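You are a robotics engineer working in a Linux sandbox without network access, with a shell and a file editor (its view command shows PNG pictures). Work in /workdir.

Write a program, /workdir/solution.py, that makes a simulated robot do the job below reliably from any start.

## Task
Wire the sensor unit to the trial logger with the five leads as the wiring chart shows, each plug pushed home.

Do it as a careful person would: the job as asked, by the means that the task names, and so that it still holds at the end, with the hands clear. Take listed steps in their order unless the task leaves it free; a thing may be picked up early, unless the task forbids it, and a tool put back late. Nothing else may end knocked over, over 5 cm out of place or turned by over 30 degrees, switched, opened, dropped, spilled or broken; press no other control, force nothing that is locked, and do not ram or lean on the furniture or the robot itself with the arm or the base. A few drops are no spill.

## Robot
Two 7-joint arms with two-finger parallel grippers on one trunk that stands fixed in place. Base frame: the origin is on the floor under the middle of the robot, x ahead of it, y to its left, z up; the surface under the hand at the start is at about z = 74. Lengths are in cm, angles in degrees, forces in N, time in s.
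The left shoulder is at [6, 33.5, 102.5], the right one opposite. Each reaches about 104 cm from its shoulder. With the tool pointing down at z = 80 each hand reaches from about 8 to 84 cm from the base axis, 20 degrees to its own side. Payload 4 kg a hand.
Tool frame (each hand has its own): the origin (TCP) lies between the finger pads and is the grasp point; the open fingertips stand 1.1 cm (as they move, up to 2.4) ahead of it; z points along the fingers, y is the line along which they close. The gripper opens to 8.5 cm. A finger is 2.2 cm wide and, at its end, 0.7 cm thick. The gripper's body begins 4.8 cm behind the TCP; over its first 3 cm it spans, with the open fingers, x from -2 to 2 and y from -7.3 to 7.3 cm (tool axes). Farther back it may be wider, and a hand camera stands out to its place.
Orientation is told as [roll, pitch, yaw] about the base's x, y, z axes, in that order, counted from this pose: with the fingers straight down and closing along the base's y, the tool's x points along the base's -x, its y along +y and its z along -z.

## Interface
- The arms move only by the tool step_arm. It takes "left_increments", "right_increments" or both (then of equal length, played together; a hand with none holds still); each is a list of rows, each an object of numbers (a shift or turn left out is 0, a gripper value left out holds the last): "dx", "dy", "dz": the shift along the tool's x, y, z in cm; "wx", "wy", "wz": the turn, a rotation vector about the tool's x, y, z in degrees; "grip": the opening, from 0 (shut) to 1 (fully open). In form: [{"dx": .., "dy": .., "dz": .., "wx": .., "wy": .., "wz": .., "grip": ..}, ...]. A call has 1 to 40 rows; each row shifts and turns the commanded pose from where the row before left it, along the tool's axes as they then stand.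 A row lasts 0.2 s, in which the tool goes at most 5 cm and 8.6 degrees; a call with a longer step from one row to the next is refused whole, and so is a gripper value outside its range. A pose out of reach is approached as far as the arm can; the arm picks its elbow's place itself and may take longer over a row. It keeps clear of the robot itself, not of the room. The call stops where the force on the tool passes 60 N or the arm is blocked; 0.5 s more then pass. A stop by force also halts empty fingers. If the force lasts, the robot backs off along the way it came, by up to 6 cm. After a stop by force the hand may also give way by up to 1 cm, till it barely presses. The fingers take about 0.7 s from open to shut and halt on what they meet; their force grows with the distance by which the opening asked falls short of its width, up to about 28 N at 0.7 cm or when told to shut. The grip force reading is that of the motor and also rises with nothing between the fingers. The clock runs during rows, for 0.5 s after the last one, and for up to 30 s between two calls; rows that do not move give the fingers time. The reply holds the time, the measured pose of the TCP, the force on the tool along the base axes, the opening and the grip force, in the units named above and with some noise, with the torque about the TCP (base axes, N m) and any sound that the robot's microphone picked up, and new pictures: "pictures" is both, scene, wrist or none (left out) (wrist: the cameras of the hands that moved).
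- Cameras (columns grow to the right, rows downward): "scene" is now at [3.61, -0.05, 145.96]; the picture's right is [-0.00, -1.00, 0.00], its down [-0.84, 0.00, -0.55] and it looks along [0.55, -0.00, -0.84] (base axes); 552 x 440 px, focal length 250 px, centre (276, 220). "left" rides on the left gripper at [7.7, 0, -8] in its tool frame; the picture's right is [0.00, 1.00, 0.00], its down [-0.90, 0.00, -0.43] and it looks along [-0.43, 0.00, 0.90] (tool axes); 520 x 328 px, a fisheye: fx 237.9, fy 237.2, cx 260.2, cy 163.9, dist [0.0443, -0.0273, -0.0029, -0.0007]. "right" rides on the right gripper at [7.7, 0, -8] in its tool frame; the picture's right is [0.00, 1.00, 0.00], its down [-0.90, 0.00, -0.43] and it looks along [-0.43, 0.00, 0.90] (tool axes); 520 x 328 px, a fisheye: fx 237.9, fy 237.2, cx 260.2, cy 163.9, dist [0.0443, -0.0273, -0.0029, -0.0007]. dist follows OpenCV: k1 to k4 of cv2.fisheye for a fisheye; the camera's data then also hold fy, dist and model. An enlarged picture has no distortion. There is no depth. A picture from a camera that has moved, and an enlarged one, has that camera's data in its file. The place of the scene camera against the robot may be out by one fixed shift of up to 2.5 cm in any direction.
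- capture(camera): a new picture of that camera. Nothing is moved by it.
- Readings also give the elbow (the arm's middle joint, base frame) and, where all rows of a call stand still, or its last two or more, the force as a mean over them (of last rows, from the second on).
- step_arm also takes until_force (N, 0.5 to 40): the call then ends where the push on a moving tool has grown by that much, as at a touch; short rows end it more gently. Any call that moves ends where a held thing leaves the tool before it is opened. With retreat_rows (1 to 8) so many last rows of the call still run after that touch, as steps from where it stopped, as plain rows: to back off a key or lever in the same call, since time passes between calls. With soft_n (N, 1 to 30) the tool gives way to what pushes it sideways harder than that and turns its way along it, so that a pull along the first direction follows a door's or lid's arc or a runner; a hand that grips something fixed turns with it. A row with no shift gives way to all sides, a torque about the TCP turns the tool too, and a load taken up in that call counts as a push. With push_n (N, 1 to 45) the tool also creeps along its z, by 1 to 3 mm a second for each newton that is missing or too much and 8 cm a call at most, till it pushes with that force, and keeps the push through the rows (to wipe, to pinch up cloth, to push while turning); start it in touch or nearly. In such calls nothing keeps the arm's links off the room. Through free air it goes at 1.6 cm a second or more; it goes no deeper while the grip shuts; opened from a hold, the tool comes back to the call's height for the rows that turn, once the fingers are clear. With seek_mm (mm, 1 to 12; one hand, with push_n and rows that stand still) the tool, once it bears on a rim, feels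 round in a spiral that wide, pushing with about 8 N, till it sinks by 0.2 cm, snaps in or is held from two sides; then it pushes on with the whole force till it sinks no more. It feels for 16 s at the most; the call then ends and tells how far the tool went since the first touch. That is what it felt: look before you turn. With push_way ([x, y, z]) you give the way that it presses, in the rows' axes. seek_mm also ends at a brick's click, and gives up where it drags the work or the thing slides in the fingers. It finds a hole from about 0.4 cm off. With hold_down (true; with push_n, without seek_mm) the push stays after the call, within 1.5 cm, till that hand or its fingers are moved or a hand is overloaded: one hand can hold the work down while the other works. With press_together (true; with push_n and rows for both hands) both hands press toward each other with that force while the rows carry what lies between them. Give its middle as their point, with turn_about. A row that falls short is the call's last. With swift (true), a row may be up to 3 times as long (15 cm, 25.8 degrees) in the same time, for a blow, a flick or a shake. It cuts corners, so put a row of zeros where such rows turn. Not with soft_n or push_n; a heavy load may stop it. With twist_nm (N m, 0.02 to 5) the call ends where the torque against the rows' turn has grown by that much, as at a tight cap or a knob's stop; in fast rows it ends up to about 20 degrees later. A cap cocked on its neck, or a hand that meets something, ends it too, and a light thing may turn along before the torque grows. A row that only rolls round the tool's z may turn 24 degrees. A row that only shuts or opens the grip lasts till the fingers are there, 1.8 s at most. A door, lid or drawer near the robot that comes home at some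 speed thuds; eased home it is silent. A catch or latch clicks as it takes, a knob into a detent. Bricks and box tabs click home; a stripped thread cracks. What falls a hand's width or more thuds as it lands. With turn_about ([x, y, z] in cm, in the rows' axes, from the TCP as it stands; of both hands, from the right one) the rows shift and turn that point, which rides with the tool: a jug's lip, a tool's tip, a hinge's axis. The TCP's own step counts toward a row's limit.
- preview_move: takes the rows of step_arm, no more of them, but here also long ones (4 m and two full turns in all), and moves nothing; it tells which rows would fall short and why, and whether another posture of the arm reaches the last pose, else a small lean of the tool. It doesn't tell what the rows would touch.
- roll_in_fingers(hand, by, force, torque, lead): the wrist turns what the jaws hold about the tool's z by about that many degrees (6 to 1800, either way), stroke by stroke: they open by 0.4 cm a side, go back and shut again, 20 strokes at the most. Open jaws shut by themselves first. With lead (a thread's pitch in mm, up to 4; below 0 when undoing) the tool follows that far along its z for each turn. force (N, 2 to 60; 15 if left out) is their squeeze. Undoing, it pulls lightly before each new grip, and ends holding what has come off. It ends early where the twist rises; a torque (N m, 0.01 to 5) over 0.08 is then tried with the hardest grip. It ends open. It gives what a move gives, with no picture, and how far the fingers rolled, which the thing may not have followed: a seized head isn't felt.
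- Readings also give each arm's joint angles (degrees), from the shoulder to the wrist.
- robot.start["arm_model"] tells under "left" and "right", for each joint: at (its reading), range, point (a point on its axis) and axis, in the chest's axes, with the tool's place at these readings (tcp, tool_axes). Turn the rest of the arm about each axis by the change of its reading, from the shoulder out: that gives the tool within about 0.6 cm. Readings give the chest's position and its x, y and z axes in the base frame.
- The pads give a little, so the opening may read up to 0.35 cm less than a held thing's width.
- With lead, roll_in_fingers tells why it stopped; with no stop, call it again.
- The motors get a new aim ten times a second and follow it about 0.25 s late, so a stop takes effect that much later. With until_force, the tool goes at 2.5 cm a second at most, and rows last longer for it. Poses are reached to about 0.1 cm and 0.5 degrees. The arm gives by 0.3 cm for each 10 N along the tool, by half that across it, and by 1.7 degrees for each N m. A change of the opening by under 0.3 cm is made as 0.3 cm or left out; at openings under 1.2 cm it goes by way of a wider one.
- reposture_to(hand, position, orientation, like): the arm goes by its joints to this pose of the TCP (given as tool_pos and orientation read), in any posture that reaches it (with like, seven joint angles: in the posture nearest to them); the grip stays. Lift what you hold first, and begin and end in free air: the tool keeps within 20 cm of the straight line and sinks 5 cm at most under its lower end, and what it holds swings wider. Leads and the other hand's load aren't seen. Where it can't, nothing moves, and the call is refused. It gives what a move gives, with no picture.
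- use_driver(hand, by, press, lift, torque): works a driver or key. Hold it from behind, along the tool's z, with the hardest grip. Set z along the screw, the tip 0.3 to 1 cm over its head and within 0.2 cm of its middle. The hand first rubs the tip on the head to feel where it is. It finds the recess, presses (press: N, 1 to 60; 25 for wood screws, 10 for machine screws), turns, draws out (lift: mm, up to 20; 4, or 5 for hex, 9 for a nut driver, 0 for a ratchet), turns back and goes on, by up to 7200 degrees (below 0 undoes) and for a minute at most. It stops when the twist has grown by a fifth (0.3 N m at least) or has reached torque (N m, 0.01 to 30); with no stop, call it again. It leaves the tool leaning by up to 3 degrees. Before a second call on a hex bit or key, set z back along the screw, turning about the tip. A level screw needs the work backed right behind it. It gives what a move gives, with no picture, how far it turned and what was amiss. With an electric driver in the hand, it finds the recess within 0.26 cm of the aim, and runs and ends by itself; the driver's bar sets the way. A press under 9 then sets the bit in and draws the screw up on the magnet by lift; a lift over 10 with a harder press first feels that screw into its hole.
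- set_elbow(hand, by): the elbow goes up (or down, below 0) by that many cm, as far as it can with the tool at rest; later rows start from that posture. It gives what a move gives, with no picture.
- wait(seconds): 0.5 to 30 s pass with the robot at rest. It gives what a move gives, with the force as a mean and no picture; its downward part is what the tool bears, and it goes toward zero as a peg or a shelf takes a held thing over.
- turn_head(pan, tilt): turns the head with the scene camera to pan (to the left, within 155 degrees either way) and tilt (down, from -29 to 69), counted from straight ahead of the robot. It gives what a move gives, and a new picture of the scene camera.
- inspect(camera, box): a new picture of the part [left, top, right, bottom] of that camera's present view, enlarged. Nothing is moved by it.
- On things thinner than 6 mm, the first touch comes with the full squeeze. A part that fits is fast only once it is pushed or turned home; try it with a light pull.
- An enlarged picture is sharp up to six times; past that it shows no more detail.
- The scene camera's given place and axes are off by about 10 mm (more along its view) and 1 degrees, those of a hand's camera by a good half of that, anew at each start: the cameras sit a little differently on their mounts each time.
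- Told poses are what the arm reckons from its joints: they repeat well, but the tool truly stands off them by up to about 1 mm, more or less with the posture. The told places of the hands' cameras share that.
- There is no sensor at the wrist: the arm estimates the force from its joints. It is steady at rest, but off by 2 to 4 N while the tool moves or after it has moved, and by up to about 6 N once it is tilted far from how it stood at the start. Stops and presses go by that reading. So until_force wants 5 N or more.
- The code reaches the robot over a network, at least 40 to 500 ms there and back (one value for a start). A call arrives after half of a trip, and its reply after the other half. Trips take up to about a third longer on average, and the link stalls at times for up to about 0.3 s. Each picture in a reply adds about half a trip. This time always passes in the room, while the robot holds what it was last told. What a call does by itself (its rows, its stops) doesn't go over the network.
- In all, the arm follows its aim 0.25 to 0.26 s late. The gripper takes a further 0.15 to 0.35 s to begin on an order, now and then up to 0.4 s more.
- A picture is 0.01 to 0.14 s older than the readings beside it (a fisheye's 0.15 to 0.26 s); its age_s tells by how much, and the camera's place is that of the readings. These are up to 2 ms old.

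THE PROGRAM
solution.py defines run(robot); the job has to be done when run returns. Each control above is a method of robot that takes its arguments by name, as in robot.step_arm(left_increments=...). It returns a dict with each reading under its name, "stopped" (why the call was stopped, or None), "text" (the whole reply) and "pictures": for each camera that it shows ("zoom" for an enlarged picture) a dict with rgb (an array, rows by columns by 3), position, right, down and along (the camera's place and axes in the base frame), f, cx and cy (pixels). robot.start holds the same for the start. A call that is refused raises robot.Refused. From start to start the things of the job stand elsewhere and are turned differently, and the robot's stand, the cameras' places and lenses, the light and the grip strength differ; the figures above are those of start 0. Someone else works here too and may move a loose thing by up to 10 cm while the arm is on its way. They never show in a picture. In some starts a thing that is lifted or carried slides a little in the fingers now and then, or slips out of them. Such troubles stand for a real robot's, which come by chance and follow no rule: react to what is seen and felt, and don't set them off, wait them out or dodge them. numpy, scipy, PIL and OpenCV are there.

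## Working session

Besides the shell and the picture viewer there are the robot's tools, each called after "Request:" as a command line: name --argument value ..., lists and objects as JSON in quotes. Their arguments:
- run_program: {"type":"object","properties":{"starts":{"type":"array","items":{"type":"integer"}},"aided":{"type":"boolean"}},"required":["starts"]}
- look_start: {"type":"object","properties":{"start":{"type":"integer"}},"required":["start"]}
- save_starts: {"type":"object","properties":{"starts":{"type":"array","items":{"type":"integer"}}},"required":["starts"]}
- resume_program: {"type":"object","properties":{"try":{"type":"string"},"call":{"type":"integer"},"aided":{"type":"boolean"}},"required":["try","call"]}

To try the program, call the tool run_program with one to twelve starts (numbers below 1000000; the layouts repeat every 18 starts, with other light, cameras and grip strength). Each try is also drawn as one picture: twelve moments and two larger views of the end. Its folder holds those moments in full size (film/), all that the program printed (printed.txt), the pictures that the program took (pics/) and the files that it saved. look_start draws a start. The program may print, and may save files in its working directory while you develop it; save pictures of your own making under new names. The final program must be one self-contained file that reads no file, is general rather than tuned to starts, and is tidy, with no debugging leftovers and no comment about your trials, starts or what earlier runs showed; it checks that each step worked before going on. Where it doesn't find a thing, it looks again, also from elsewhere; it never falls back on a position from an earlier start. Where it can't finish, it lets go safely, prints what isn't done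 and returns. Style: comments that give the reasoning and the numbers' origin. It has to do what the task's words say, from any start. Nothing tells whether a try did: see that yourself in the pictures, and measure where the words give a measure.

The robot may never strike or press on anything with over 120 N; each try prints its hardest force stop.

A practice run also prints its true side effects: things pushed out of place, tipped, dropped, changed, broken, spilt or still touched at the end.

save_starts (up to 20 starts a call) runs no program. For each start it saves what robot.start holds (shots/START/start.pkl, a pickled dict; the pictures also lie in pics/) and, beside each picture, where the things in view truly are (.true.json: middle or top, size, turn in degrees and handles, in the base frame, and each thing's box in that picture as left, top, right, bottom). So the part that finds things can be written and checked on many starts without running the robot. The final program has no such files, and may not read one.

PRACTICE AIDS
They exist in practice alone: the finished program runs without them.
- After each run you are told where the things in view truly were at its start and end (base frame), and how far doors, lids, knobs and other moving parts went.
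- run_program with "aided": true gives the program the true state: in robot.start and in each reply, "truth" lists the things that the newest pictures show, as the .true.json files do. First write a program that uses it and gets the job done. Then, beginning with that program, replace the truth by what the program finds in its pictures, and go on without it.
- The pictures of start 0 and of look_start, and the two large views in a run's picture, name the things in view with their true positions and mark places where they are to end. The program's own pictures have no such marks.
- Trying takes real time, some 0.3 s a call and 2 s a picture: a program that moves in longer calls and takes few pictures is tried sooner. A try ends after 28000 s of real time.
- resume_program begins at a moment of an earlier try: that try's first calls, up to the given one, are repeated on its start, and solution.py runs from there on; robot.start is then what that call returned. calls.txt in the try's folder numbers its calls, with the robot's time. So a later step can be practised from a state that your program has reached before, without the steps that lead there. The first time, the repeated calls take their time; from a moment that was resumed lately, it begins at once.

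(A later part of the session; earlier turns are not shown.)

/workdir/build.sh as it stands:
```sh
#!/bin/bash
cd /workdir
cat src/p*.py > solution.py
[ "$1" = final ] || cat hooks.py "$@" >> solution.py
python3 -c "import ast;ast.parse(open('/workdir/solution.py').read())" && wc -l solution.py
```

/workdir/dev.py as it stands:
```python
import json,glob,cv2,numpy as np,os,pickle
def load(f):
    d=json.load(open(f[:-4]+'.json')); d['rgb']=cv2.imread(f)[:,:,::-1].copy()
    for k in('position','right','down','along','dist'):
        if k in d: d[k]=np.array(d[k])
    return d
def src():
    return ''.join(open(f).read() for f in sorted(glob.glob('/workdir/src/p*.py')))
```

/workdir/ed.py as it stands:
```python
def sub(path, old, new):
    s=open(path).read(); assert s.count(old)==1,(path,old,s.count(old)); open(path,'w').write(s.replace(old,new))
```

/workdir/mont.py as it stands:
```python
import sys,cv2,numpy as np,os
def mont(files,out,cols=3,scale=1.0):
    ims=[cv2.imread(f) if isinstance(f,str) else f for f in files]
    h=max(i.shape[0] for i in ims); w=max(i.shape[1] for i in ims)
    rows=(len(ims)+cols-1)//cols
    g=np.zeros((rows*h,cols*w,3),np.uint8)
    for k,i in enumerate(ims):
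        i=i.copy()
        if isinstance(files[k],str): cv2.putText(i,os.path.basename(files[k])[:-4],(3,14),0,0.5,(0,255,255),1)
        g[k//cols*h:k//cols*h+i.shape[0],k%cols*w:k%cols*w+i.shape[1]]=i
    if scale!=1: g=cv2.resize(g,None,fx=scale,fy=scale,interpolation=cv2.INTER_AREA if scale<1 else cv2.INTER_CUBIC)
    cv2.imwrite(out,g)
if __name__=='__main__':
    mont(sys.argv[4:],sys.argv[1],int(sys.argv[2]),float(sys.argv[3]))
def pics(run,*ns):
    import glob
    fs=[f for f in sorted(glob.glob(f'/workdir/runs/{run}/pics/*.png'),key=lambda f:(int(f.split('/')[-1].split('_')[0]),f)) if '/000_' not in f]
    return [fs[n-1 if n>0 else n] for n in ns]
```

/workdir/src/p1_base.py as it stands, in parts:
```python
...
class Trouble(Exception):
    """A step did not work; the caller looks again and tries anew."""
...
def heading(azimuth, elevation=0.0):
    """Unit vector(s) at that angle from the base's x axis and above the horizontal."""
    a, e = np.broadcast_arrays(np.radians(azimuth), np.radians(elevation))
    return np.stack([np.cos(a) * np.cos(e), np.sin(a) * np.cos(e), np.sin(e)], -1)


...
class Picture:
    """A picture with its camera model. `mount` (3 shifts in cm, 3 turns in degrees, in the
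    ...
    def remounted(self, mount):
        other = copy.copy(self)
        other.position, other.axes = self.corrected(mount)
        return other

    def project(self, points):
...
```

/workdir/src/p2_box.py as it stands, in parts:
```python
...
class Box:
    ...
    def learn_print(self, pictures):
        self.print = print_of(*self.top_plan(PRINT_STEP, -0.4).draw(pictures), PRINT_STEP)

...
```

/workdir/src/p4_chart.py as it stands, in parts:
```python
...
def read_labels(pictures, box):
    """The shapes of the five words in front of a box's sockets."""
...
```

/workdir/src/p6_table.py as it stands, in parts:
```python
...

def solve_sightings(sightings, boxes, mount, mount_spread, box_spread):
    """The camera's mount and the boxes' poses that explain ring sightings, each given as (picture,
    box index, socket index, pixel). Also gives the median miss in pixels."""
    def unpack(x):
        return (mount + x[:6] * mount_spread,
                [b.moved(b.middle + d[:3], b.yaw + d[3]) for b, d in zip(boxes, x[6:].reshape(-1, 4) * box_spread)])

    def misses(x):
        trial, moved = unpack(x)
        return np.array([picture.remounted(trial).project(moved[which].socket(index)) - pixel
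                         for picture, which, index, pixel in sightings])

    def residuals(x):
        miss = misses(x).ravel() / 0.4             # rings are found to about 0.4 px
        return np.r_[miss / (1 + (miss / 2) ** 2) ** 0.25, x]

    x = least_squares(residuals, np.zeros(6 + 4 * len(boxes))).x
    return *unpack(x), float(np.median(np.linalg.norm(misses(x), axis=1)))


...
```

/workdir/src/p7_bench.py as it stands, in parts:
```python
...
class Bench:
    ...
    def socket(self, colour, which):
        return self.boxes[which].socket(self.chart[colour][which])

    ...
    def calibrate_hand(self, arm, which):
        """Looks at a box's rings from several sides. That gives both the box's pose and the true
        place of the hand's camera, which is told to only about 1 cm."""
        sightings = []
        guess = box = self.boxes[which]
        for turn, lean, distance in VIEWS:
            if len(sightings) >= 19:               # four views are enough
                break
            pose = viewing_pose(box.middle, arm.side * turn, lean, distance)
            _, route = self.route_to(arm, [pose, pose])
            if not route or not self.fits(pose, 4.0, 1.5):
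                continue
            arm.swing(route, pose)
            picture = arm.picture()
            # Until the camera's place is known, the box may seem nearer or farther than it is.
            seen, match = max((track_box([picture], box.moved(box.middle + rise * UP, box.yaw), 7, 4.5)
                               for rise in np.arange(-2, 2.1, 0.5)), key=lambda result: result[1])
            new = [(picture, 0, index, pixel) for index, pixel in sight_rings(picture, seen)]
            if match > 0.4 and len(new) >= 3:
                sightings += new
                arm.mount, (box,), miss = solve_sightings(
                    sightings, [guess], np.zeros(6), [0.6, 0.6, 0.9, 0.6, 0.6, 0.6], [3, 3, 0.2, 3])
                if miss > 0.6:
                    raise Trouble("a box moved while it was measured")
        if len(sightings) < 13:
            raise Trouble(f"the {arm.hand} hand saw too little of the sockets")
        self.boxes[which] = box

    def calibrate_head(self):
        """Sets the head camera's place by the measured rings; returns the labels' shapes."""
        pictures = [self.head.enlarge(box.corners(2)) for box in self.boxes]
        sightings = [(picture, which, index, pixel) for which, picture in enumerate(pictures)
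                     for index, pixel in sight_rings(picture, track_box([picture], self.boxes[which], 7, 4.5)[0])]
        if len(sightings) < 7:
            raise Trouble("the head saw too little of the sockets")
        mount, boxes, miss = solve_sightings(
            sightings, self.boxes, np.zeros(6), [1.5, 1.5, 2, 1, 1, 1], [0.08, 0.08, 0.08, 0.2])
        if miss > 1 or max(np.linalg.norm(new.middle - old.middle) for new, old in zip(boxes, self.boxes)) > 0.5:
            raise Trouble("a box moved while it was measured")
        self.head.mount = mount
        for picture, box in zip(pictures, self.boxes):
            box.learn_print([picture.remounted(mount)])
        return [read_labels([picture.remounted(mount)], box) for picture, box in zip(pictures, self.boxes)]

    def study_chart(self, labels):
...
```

```bash
cd /workdir; for d in runs/0[123]*; do k=${d#*start}; if [ $((k%18)) = 11 ] && [ -f $d/log.txt ]; then echo $d; grep -A40 ">> calibrate_hand" $d/log.txt | grep "solve_sightings" | head -8; fi; done; echo; for d in runs/03[01]*; do echo $d $(grep -B3 -m2 ">> rest" $d/log.txt >/dev/null; awk '/>> calibrate_hand/{f=1} />> calibrate_head/{exit} f&&/solve_sightings/{printf "%s ", $NF}' $d/log.txt); done
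```

```text
runs/019_start11
  = solve_sightings [[-0.01,0.03,0.25,-0.05,0.0,0.05] [<box [55.73, 18.58, 78.78] -97.4>] 0.04]
  = solve_sightings [[-0.12,0.81,0.1,0.06,0.08,0.04] [<box [55.59, 17.75, 78.79] -97.5>] 0.10]
  = solve_sightings [[-0.1,0.82,0.08,0.02,0.14,0.24] [<box [55.58, 17.75, 78.8] -97.3>] 0.12]
  = solve_sightings [[-0.05,0.85,0.09,-0.03,0.25,0.59] [<box [55.59, 17.74, 78.78] -96.9>] 0.13]
  = solve_sightings [[-0.0,-0.04,-1.39,0.03,0.04,0.01] [<box [56.96, -6.35, 78.7] -84.8>] 0.04]
  = solve_sightings [[0.52,0.02,-1.39,0.12,-0.16,-0.01] [<box [56.52, -6.75, 78.69] -84.9>] 0.06]
  = solve_sightings [[0.57,0.02,-1.58,0.22,-0.11,-0.12] [<box [56.45, -6.75, 78.87] -85.0>] 0.05]
  = solve_sightings [[0.58,0.01,-1.57,0.24,-0.1,-0.11] [<box [56.45, -6.75, 78.87] -85.0>] 0.06]
runs/023_start11
  = solve_sightings [[-0.0,0.03,0.26,-0.03,0.0,0.05] [<box [55.69, 18.55, 78.78] -97.4>] 0.05]
  = solve_sightings [[-0.08,0.82,0.09,0.11,0.07,0.04] [<box [55.59, 17.69, 78.79] -97.5>] 0.11]
  = solve_sightings [[-0.21,0.89,0.07,-0.16,-0.14,0.3] [<box [55.57, 17.76, 78.8] -97.2>] 0.17]
  = solve_sightings [[-0.13,0.9,0.07,-0.17,0.04,0.64] [<box [55.57, 17.74, 78.81] -96.8>] 0.19]
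  = solve_sightings [[-0.0,-0.04,-1.4,0.01,0.02,0.01] [<box [56.98, -6.38, 78.7] -84.8>] 0.03]
  = solve_sightings [[0.51,0.02,-1.4,0.14,-0.17,-0.04] [<box [56.53, -6.76, 78.69] -84.9>] 0.04]
  = solve_sightings [[0.55,0.0,-1.56,0.26,-0.16,-0.11] [<box [56.47, -6.76, 78.85] -84.9>] 0.05]
  = solve_sightings [[0.58,0.01,-1.56,0.24,-0.07,-0.15] [<box [56.47, -6.76, 78.85] -85.0>] 0.06]
runs/025_start7211
  = solve_sightings [[-0.0,0.05,0.44,0.06,0.01,0.03] [<box [55.5, 17.58, 78.78] -97.2>] 0.04]
  = solve_sightings [[0.03,-0.04,0.47,0.0,0.0,0.03] [<box [55.53, 17.7, 78.78] -97.2>] 0.03]
  = solve_sightings [[0.17,-0.13,0.39,0.3,0.25,0.11] [<box [55.57, 17.63, 78.85] -97.1>] 0.06]
  = solve_sightings [[0.14,-0.08,0.35,0.17,0.2,0.33] [<box [55.55, 17.64, 78.9] -96.9>] 0.10]
  = solve_sightings [[-0.01,-0.03,-0.37,-0.06,0.01,0.05] [<box [56.54, -6.99, 78.76] -85.7>] 0.02]
  = solve_sightings [[0.02,0.14,-0.44,0.09,0.04,0.04] [<box [56.53, -6.75, 78.76] -85.7>] 0.07]
  = solve_sightings [[-0.06,0.16,-0.38,0.12,-0.14,0.36] [<box [56.52, -6.72, 78.71] -85.4>] 0.10]
  = solve_sightings [[0.04,0.24,-0.42,-0.09,0.05,0.5] [<box [56.49, -6.74, 78.75] -85.3>] 0.22]
runs/026_start11
  = solve_sightings [[-0.01,0.03,0.24,-0.06,0.0,0.05] [<box [55.74, 18.55, 78.78] -97.5>] 0.05]
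  = solve_sightings [[-0.09,0.8,0.1,0.03,0.07,0.04] [<box [55.64, 17.73, 78.79] -97.5>] 0.09]
  = solve_sightings [[-0.05,0.83,0.14,-0.02,0.19,0.16] [<box [55.62, 17.73, 78.75] -97.4>] 0.10]
  = solve_sightings [[-0.05,0.91,0.1,-0.19,0.23,0.54] [<box [55.6, 17.72, 78.79] -97.0>] 0.09]
  = solve_sightings [[-0.01,-0.04,-1.4,0.03,0.04,0.01] [<box [56.98, -6.36, 78.7] -84.8>] 0.04]
  = solve_sightings [[0.54,0.04,-1.39,0.09,-0.1,0.01] [<box [56.51, -6.76, 78.69] -84.8>] 0.03]
  = solve_sightings [[0.58,0.03,-1.54,0.21,-0.09,-0.02] [<box [56.46, -6.76, 78.83] -84.9>] 0.04]
  = solve_sightings [[0.61,-0.01,-1.52,0.3,0.02,-0.07] [<box [56.47, -6.76, 78.81] -84.9>] 0.06]
runs/028_start11
  = solve_sightings [[-0.0,0.03,0.26,-0.07,-0.0,0.05] [<box [55.69, 18.57, 78.78] -97.4>] 0.06]
  = solve_sightings [[-0.09,0.82,0.09,0.07,0.07,0.04] [<box [55.58, 17.7, 78.79] -97.5>] 0.13]
  = solve_sightings [[-0.21,0.89,0.06,-0.2,-0.13,0.31] [<box [55.56, 17.76, 78.81] -97.2>] 0.16]
  = solve_sightings [[-0.11,0.88,0.09,-0.15,0.09,0.59] [<box [55.58, 17.75, 78.78] -96.9>] 0.22]
  = solve_sightings [[-0.0,-0.04,-1.39,0.02,0.04,0.01] [<box [56.97, -6.37, 78.7] -84.8>] 0.02]
  = solve_sightings [[0.51,0.03,-1.38,0.1,-0.13,-0.0] [<box [56.53, -6.75, 78.69] -84.8>] 0.03]
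  = solve_sightings [[0.64,0.1,-1.56,0.01,0.08,-0.07] [<box [56.46, -6.76, 78.85] -84.9>] 0.04]
  = solve_sightings [[0.62,0.04,-1.54,0.16,0.03,-0.05] [<box [56.47, -6.76, 78.83] -84.9>] 0.09]
runs/029_start11
  = solve_sightings [[-0.01,0.03,0.24,-0.05,0.0,0.05] [<box [55.74, 18.55, 78.78] -97.4>] 0.05]
  = solve_sightings [[-0.09,0.78,0.1,0.03,0.08,0.04] [<box [55.62, 17.75, 78.79] -97.5>] 0.09]
  = solve_sightings [[-0.04,0.81,0.18,0.01,0.26,0.24] [<box [55.6, 17.74, 78.69] -97.3>] 0.10]
  = solve_sightings [[-0.02,0.86,0.12,-0.09,0.32,0.64] [<box [55.59, 17.74, 78.75] -96.9>] 0.14]
  = solve_sightings [[-0.0,-0.04,-1.39,0.03,0.05,0.01] [<box [56.98, -6.37, 78.7] -84.8>] 0.03]
  = solve_sightings [[0.53,0.02,-1.38,0.11,-0.1,-0.01] [<box [56.53, -6.77, 78.69] -84.8>] 0.04]
  = solve_sightings [[0.57,0.03,-1.48,0.14,-0.08,-0.1] [<box [56.49, -6.77, 78.79] -84.9>] 0.05]
  = solve_sightings [[0.59,0.08,-1.5,0.03,-0.03,-0.13] [<box [56.48, -6.77, 78.81] -85.0>] 0.07]
runs/031_start26111
  = solve_sightings [[-0.04,-0.05,-0.68,0.05,0.02,0.01] [<box [55.77, 17.96, 78.72] -97.7>] 0.06]
  = solve_sightings [[-0.28,0.13,-0.78,0.31,0.02,0.01] [<box [55.53, 17.65, 78.72] -97.7>] 0.06]
  = solve_sightings [[-0.34,0.08,-0.85,0.35,-0.13,0.27] [<box [55.54, 17.68, 78.79] -97.5>] 0.08]
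  = solve_sightings [[-0.4,0.18,-0.94,0.12,-0.19,0.62] [<box [55.51, 17.68, 78.87] -97.1>] 0.14]
  = solve_sightings [[-0.01,0.03,-0.72,-0.04,-0.04,-0.02] [<box [56.34, -6.89, 78.72] -85.2>] 0.03]
  = solve_sightings [[-0.13,-0.11,-0.72,-0.02,-0.05,-0.05] [<box [56.52, -6.89, 78.73] -85.3>] 0.02]
  = solve_sightings [[-0.15,-0.14,-0.73,0.05,-0.1,0.01] [<box [56.52, -6.88, 78.73] -85.2>] 0.02]
  = solve_sightings [[-0.14,-0.1,-0.74,-0.04,-0.07,-0.0] [<box [56.51, -6.88, 78.75] -85.2>] 0.05]

runs/030_start12600 0.03] 0.07] 0.07] 0.10] 0.06] 0.08] 0.06] 0.06]
runs/030_start13556 0.04] 0.05] 0.04] 0.07] 0.06] 0.05] 0.06] 0.07]
runs/030_start14511 0.02] 0.02] 0.08] 0.11] 0.10] 0.06] 0.07] 0.06]
runs/030_start15469 0.03] 0.05] 0.04] 0.05] 0.02] 0.03] 0.03] 0.05]
runs/030_start16428 0.08] 0.06] 0.05] 0.23] 0.03] 0.04] 0.09] 0.08]
runs/030_start17384 0.05] 0.04] 0.07] 0.14] 0.08] 0.07] 0.06] 0.05]
runs/030_start18328 0.09] 0.05] 0.06] 0.06] 0.04] 0.05] 0.08] 0.12]
runs/030_start19284 0.03] 0.05] 0.05] 0.08] 0.03] 0.06] 0.12] 0.11]
runs/030_start20240 0.07] 0.06] 0.07] 0.19] 0.06] 0.06] 0.07] 0.06]
runs/030_start21201 0.10] 0.10] 0.07] 0.11] 0.04] 0.04] 0.05] 0.15]
runs/030_start22141 0.06] 0.10] 0.09] 0.10] 0.09] 0.06] 0.08] 0.14]
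runs/030_start23103 0.04] 0.05] 0.06] 0.13] 0.02] 0.02] 0.06] 0.08]
runs/031_start12600 0.03] 0.05] 0.05] 0.04] 0.04] 0.06] 0.09] 0.08]
runs/031_start16428 0.08] 0.05] 0.05] 0.25] 0.04] 0.05] 0.09] 0.11]
runs/031_start24305 0.04] 0.05] 0.03] 0.06] 0.05] 0.05] 0.05] 0.04]
runs/031_start25210 0.08] 0.07] 0.07] 0.08] 0.09] 0.06] 0.06] 0.07]
runs/031_start26111 0.06] 0.06] 0.08] 0.14] 0.03] 0.02] 0.02] 0.05]
runs/031_start27013 0.05] 0.04] 0.09] 0.25] 0.05] 0.06] 0.07] 0.07]
runs/031_start27916 0.03] 0.08] 0.06] 0.13] 0.02] 0.03] 0.04] 0.09]
runs/031_start28817 0.11] 0.05] 0.08] 0.12] 0.04] 0.05] 0.04] 0.08]
runs/031_start29700 0.03] 0.05] 0.05] 0.09] 0.15] 0.09] 0.11] 0.11]
runs/031_start30618 0.06] 0.07] 0.08] 0.07] 0.02] 0.04] 0.10] 0.15]
runs/031_start31506 0.12] 0.06] 0.05] 0.06] 0.07] 0.07] 0.06] 0.08]
runs/031_start32408 0.03] 0.03] 0.03] 0.06] 0.03] 0.04] 0.06] 0.13]
```

```bash
cd /workdir; cat > t_c4.py <<'E'
from replay import *
import json,sys
run='032_start51311'
T=json.load(open('shots/51311/pics/000_scene.true.json'))['things']
fs=sorted(glob.glob(f'/workdir/runs/{run}/pics/*.png'))
print([f[-14:] for f in fs][:24])
ims=[]
for f in [f for f in fs if f.endswith('left.png')][:6]:
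    p=Picture(load(f),np.zeros(6)); im=cv2.resize(cv2.imread(f),None,fx=2,fy=2,interpolation=cv2.INTER_CUBIC)
    pts=[t['centre'] for t in T if 'plug' in t['name']]
    for c,y in (((55.5,17.64),-97),((56.5,-6.8),-85)):
        for k in range(-2,3): pts.append(np.r_[c,78.8]+4*k*heading(y))
    for q in p.project(np.array(pts)): cv2.drawMarker(im,tuple(int(v) for v in (q+.5)*2),(255,0,255),cv2.MARKER_CROSS,8)
    ims.append(im)
cv2.imwrite('v/a.png',np.vstack([np.hstack(ims[:2]),np.hstack(ims[2:4])]))
E
python3 t_c4.py; ls runs/032_start51311 runs/032_start51311/film
```

```text
['s/000_left.png', '/000_right.png', '/000_scene.png', '/012_scene.png', 's/013_zoom.png', 's/014_zoom.png', 's/020_left.png', 's/024_left.png', 's/028_left.png', 's/032_left.png', '/035_scene.png', 's/036_zoom.png', 's/037_zoom.png', 's/043_left.png', 's/047_left.png', 's/051_left.png', 's/055_left.png', '/059_scene.png', 's/060_zoom.png', 's/061_zoom.png', 's/066_left.png', 's/070_left.png', 's/074_left.png', 's/077_left.png']
runs/032_start51311:
calls.txt
film
film.png
pics
printed.txt
solution.py

runs/032_start51311/film:
00_0s.png
01_24s.png
02_33s.png
03_49s.png
04_66s.png
05_78s.png
06_88s.png
07_106s.png
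08_122s.png
09_144s.png
10_157s.png
11_184s.png
```

View /workdir/v/a.png

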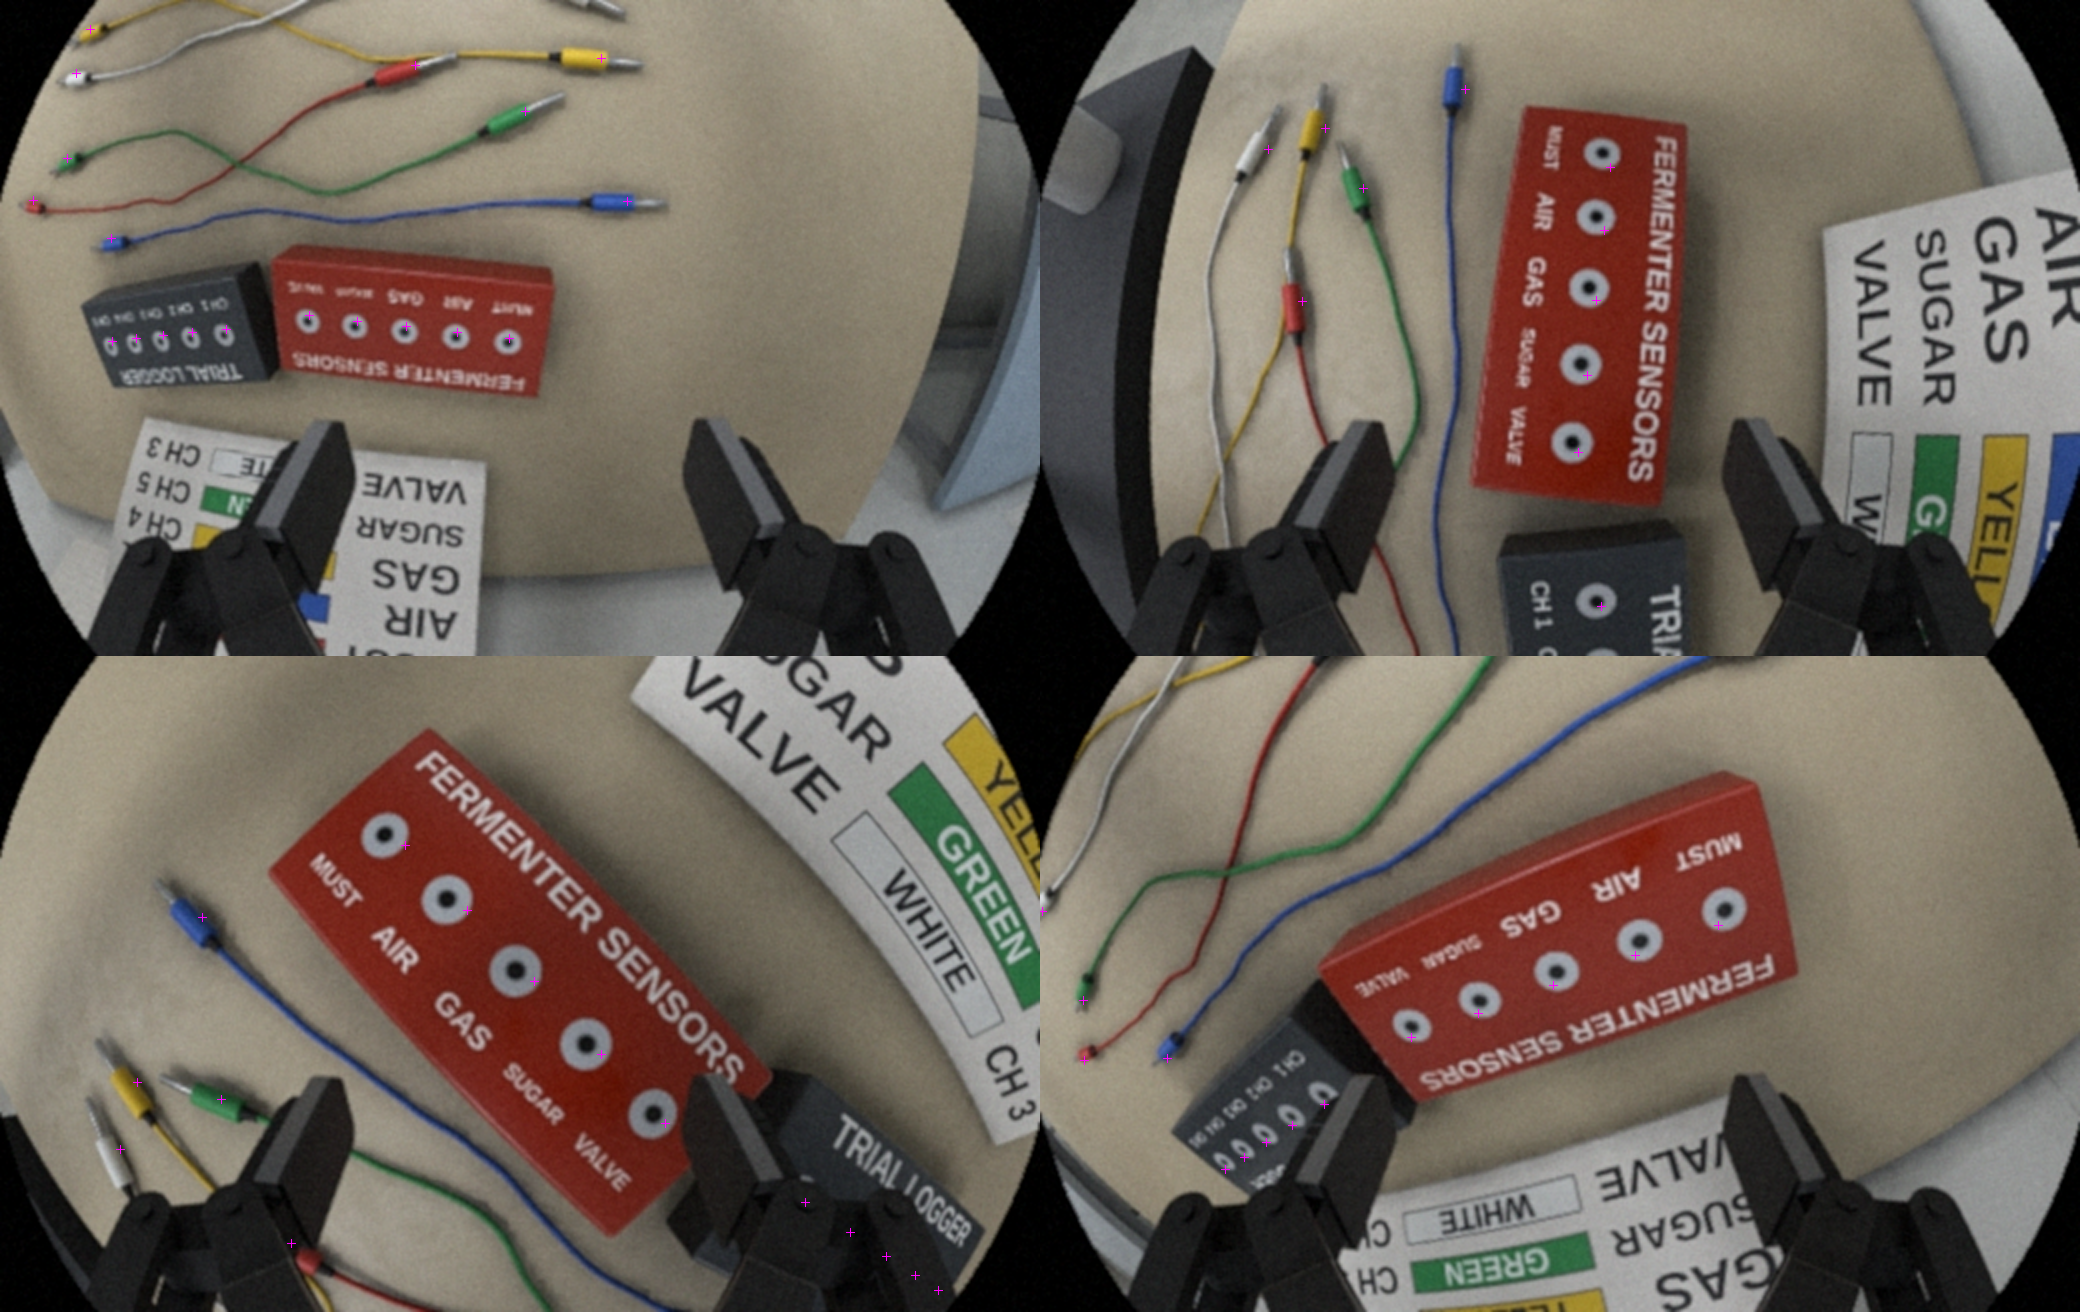

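```bash
cd /workdir; cat src/p2_box.py | sed -n 1,146p
```

```text
# ---------------------------------------------------------------------------
# The two boxes
# ---------------------------------------------------------------------------
PRINT_STEP = 0.15        # cm a cell; the lettering's strokes are about this wide


class Box:
    """`middle` is the middle socket's mouth; `yaw` points along the row of sockets, to the
    right as one reads the labels. The labels are on the side that faces the robot."""

    def __init__(self, middle, yaw, print_=None):
        self.middle, self.yaw, self.print = np.array(middle, float), float(yaw), print_

    def moved(self, middle, yaw):
        return Box(middle, yaw, self.print)

    def learn_print(self, pictures):
        self.print = print_of(*self.top_plan(PRINT_STEP, -0.4).draw(pictures), PRINT_STEP)

    def point(self, right, back=0.0, up=0.0):
        right, back, up = (np.asarray(v, float)[..., None] for v in (right, back, up))
        return self.middle + right * heading(self.yaw) + back * heading(self.yaw + 90) + up * UP

    def local(self, points):
        return (points - self.middle) @ np.array([heading(self.yaw), heading(self.yaw + 90), UP]).T

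    def socket(self, index):
        return self.point((np.asarray(index) - 2) * PITCH)

    def corners(self, margin=0.0):
        signs = np.array(list(itertools.product((-1, 1), (-1, 1), (0, -1))))
        return self.point(*(signs * [BOX_HALF_LENGTH + margin, BOX_HALF_WIDTH + margin, BOX_HEIGHT]).T)

    def distance(self, points):
        """From the box's surface; below zero inside it."""
        d = (np.abs(self.local(points) + [0, 0, BOX_HEIGHT / 2])
             - [BOX_HALF_LENGTH, BOX_HALF_WIDTH, BOX_HEIGHT / 2])
        return np.linalg.norm(np.maximum(d, 0), axis=-1) + np.minimum(d.max(-1), 0)

    def top_plan(self, step, margin=0.0):
        return Plan(self.middle, self.yaw, (BOX_HALF_LENGTH + margin, BOX_HALF_WIDTH + margin), step)


def paleness(rgb):
    """High on the white rings and print, low on both the red and the dark top."""
    return rgb[..., 1:].min(-1)


def ring_response(rgb, step):
    """How much each cell of a plan looks like a socket: a pale ring, dark inside and all round."""
    pale = np.log(paleness(rgb) + 15)
    n = int(1.6 / step)
    x, y = np.meshgrid(*[np.arange(-n, n + 1) * step] * 2)
    r, quarter = np.hypot(x, y), (np.arctan2(y, x) + np.pi / 4) // (np.pi / 2) % 4

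    def mean(mask):
        return cv2.filter2D(pale, -1, (mask / mask.sum()).astype(np.float32))

    ring = (r > HOLE_RADIUS + 0.1) & (r < RING_RADIUS - 0.1)
    around = (r > RING_RADIUS + 0.15) & (r < 1.6)
    rims = np.min([mean(ring & (quarter == k)) - mean(around & (quarter == k)) for k in range(4)], 0)
    return np.maximum(np.minimum(rims, 2 * (mean(ring) - mean(r < HOLE_RADIUS - 0.1))), 0)


def is_free(picture, socket):
    """A free socket responds with 0.45 or more, one that a barrel covers with under 0.25."""
    plan = Plan(socket, 0, (2.2, 2.2), 0.1)
    response = ring_response(plan.draw([picture])[0], plan.step)
    return response[np.linalg.norm(plan.points - socket, axis=2) < 0.4].max() > 0.4


def find_rows(picture, plan):
    """The two best rows of five free sockets on a plan, as (score, box, whether it is red)."""
    rgb, seen = plan.draw([picture])
    response = cv2.dilate(ring_response(rgb, plan.step) * seen, np.ones((3, 3), np.uint8))
    best, best_yaw = np.zeros_like(response), np.zeros_like(response)
    for yaw in np.arange(-150.0, -29.0, 1.5):       # the labels face the robot, within 60 degrees
        stride = plan.directions @ heading(yaw) * PITCH / plan.step
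        five = [cv2.warpAffine(response, np.c_[np.eye(2), k * stride], response.shape[::-1]) for k in range(-2, 3)]
        total = 0.5 * (np.mean(five, 0) + np.min(five, 0))
        best_yaw[total > best] = yaw
        best = np.maximum(best, total)
    best, rows = blur(best, 1.0), []
    for _ in range(2):
        row, column = np.unravel_index(best.argmax(), best.shape)
        box = Box(plan.place((column, row)), float(best_yaw[row, column]))
        top = box.distance(plan.points) < 0.1
        red, green, _ = np.median(rgb[top], 0)
        rows.append((float(best[row, column]), box, bool(red > 1.6 * green)))
        best[box.distance(plan.points) < 4] = 0
    return rows


def sight_rings(picture, box):
    """The pixel of each free socket's middle, for a box that is known to about 0.2 cm in
    this picture. Gives (socket index, pixel) pairs."""
    sightings = []
    for index in range(5):
        near = box.socket(index)
        if not picture.inside(picture.project(near + RING_RADIUS * heading([0, 90, 180, 270])), 4).all():
            continue

        def ring(x, _):
            angles = np.arange(0, 360, 12)
            return near + [x[0], x[1], 0] + (RING_RADIUS + x[2]) * heading(angles), heading(angles + 90)

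        x, found = fit_outline([picture], ring, [0.25, 0.25, 0.06], paler=True)
        if found.mean() > 0.75:
            sightings.append((index, picture.project(near + [x[0], x[1], 0])))
    return sightings


def print_of(rgb, seen, step):
    """The rings and lettering on a plan, without the shading."""
    pale = np.log(paleness(rgb) + 15)
    return (blur(pale, 0.15 / step) - blur(pale, 0.9 / step)) * cv2.erode(seen.astype(np.float32), np.ones((7, 7)))


def track_box(pictures, box, shift, turn):
    """Where the box's top matches its remembered print best, within `shift` cm and `turn` degrees
    of where it was. The print still shows when plugs fill the sockets. Gives (box, match)."""
    step = PRINT_STEP
    plan = box.top_plan(step, shift + BOX_HALF_LENGTH * np.sin(np.radians(turn)) + 0.5)
    image = print_of(*plan.draw(pictures), step)
    angles = np.arange(-turn, turn + 0.1, 1.5)
    turns = [cv2.getRotationMatrix2D(tuple(map(float, plan.half)), -angle, 1) for angle in angles]
    # A fine chequer is laid over the picture, or a blank patch would match anything.
    chequer = np.float32(np.indices(image.shape).sum(0) % 2 - 0.5) * 0.4 * box.print.std()
    match = np.array([cv2.matchTemplate(cv2.warpAffine(image, m, image.shape[::-1]) + chequer, box.print,
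                                        cv2.TM_CCOEFF_NORMED) for m in turns])
    inner = match[1:-1, 1:-1, 1:-1]
    best = np.array(np.unravel_index(inner.argmax(), inner.shape)) + 1
    offset = [peak_offset(*(match[tuple(best + k * d)] for k in (-1, 0, 1))) for d in np.eye(3, dtype=int)]
    cell = (best + offset)[:0:-1] + np.array(box.print.shape[::-1]) // 2
    middle = plan.place(cv2.invertAffineTransform(turns[best[0]]) @ [*cell, 1])
    return box.moved(middle, box.yaw + angles[best[0]] + 1.5 * offset[0]), float(inner.max())


def follow_box(pictures, box):
    """Finds the box again. Someone may have moved it by 10 cm, but as plugs and cords hide more
    and more of its print, another place has to match clearly better than the old one."""
    near, match = track_box(pictures, box, 1.5, 4.5)
    far, far_match = track_box(pictures, box, 13, 36)
    return track_box(pictures, far, 1, 4.5) if far_match > match + 0.1 else (near, match)
```

```bash
cd /workdir; python3 - <<'E'
from ed import sub
sub('src/p6_table.py','''def solve_sightings(sightings, boxes, mount, mount_spread, box_spread):
    """The camera's mount and the boxes' poses that explain ring sightings, each given as (picture,
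    box index, socket index, pixel). Also gives the median miss in pixels."""
    def unpack(x):
        return (mount + x[:6] * mount_spread,
                [b.moved(b.middle + d[:3], b.yaw + d[3]) for b, d in zip(boxes, x[6:].reshape(-1, 4) * box_spread)])

    def misses(x):
        trial, moved = unpack(x)
        return np.array([picture.remounted(trial).project(moved[which].socket(index)) - pixel
                         for picture, which, index, pixel in sightings])
''','''def solve_sightings(sightings, boxes, mount, mount_spread, box_spread, leeway=0.0):
    """The camera's mount and the boxes' poses that explain ring sightings, each given as (picture,
    box index, socket index, pixel). Each picture's told place may be off by about `leeway` cm of
    its own. Also gives the median miss in pixels."""
    pictures = list(dict.fromkeys(picture for picture, *_ in sightings)) if leeway else []
    count = 6 + 4 * len(boxes)

    def unpack(x):
        changes = x[6:count].reshape(-1, 4) * box_spread
        return mount + x[:6] * mount_spread, [b.moved(b.middle + d[:3], b.yaw + d[3]) for b, d in zip(boxes, changes)]

    def misses(x):
        trial, moved = unpack(x)
        off = dict(zip(pictures, x[count:].reshape(-1, 3) * leeway))
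        return np.array([picture.remounted(trial).project(moved[which].socket(index) + off.get(picture, 0)) - pixel
                         for picture, which, index, pixel in sightings])
''')
sub('src/p6_table.py','np.zeros(6 + 4 * len(boxes))).x','np.zeros(count + 3 * len(pictures))).x')
sub('src/p7_bench.py','''                arm.mount, (box,), miss = solve_sightings(
                    sightings, [guess], np.zeros(6), [0.6, 0.6, 0.9, 0.6, 0.6, 0.6], [3, 3, 0.2, 3])
                if miss > 0.6:
                    raise Trouble("a box moved while it was measured")
''','''                # At this distance 1 px is 0.1 cm. Views that disagree by that much show the arm's own
                # error, which changes with its posture and must not be put down to the camera's mount.
                for leeway in (0.0, 0.25):
                    arm.mount, (box,), miss = solve_sightings(
                        sightings, [guess], np.zeros(6), [0.6, 0.6, 0.9, 0.6, 0.6, 0.6], [3, 3, 0.2, 3], leeway)
                    if miss > 3:
                        raise Trouble("a box moved while it was measured")
                    if miss < 0.4:
                        break
''')
sub('src/p7_bench.py','''for new, old in zip(boxes, self.boxes)) > 0.5:
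            raise Trouble("a box moved while it was measured")
        self.head.mount = mount
        for picture, box in zip(pictures, self.boxes):
            box.learn_print([picture.remounted(mount)])
        return [read_labels([picture.remounted(mount)], box) for picture, box in zip(pictures, self.boxes)]
''','''for new, old in zip(boxes, self.boxes)) > 0.8:
            raise Trouble("a box moved while it was measured")
        self.head.mount = mount
        for picture, seen, box in zip(pictures, boxes, self.boxes):
            seen.learn_print([picture.remounted(mount)])
            box.print = seen.print
        return [read_labels([picture.remounted(mount)], seen) for picture, seen in zip(pictures, boxes)]
''')
E
./build.sh; awk 'length>120' src/*.py
```

```text
2014 solution.py
```

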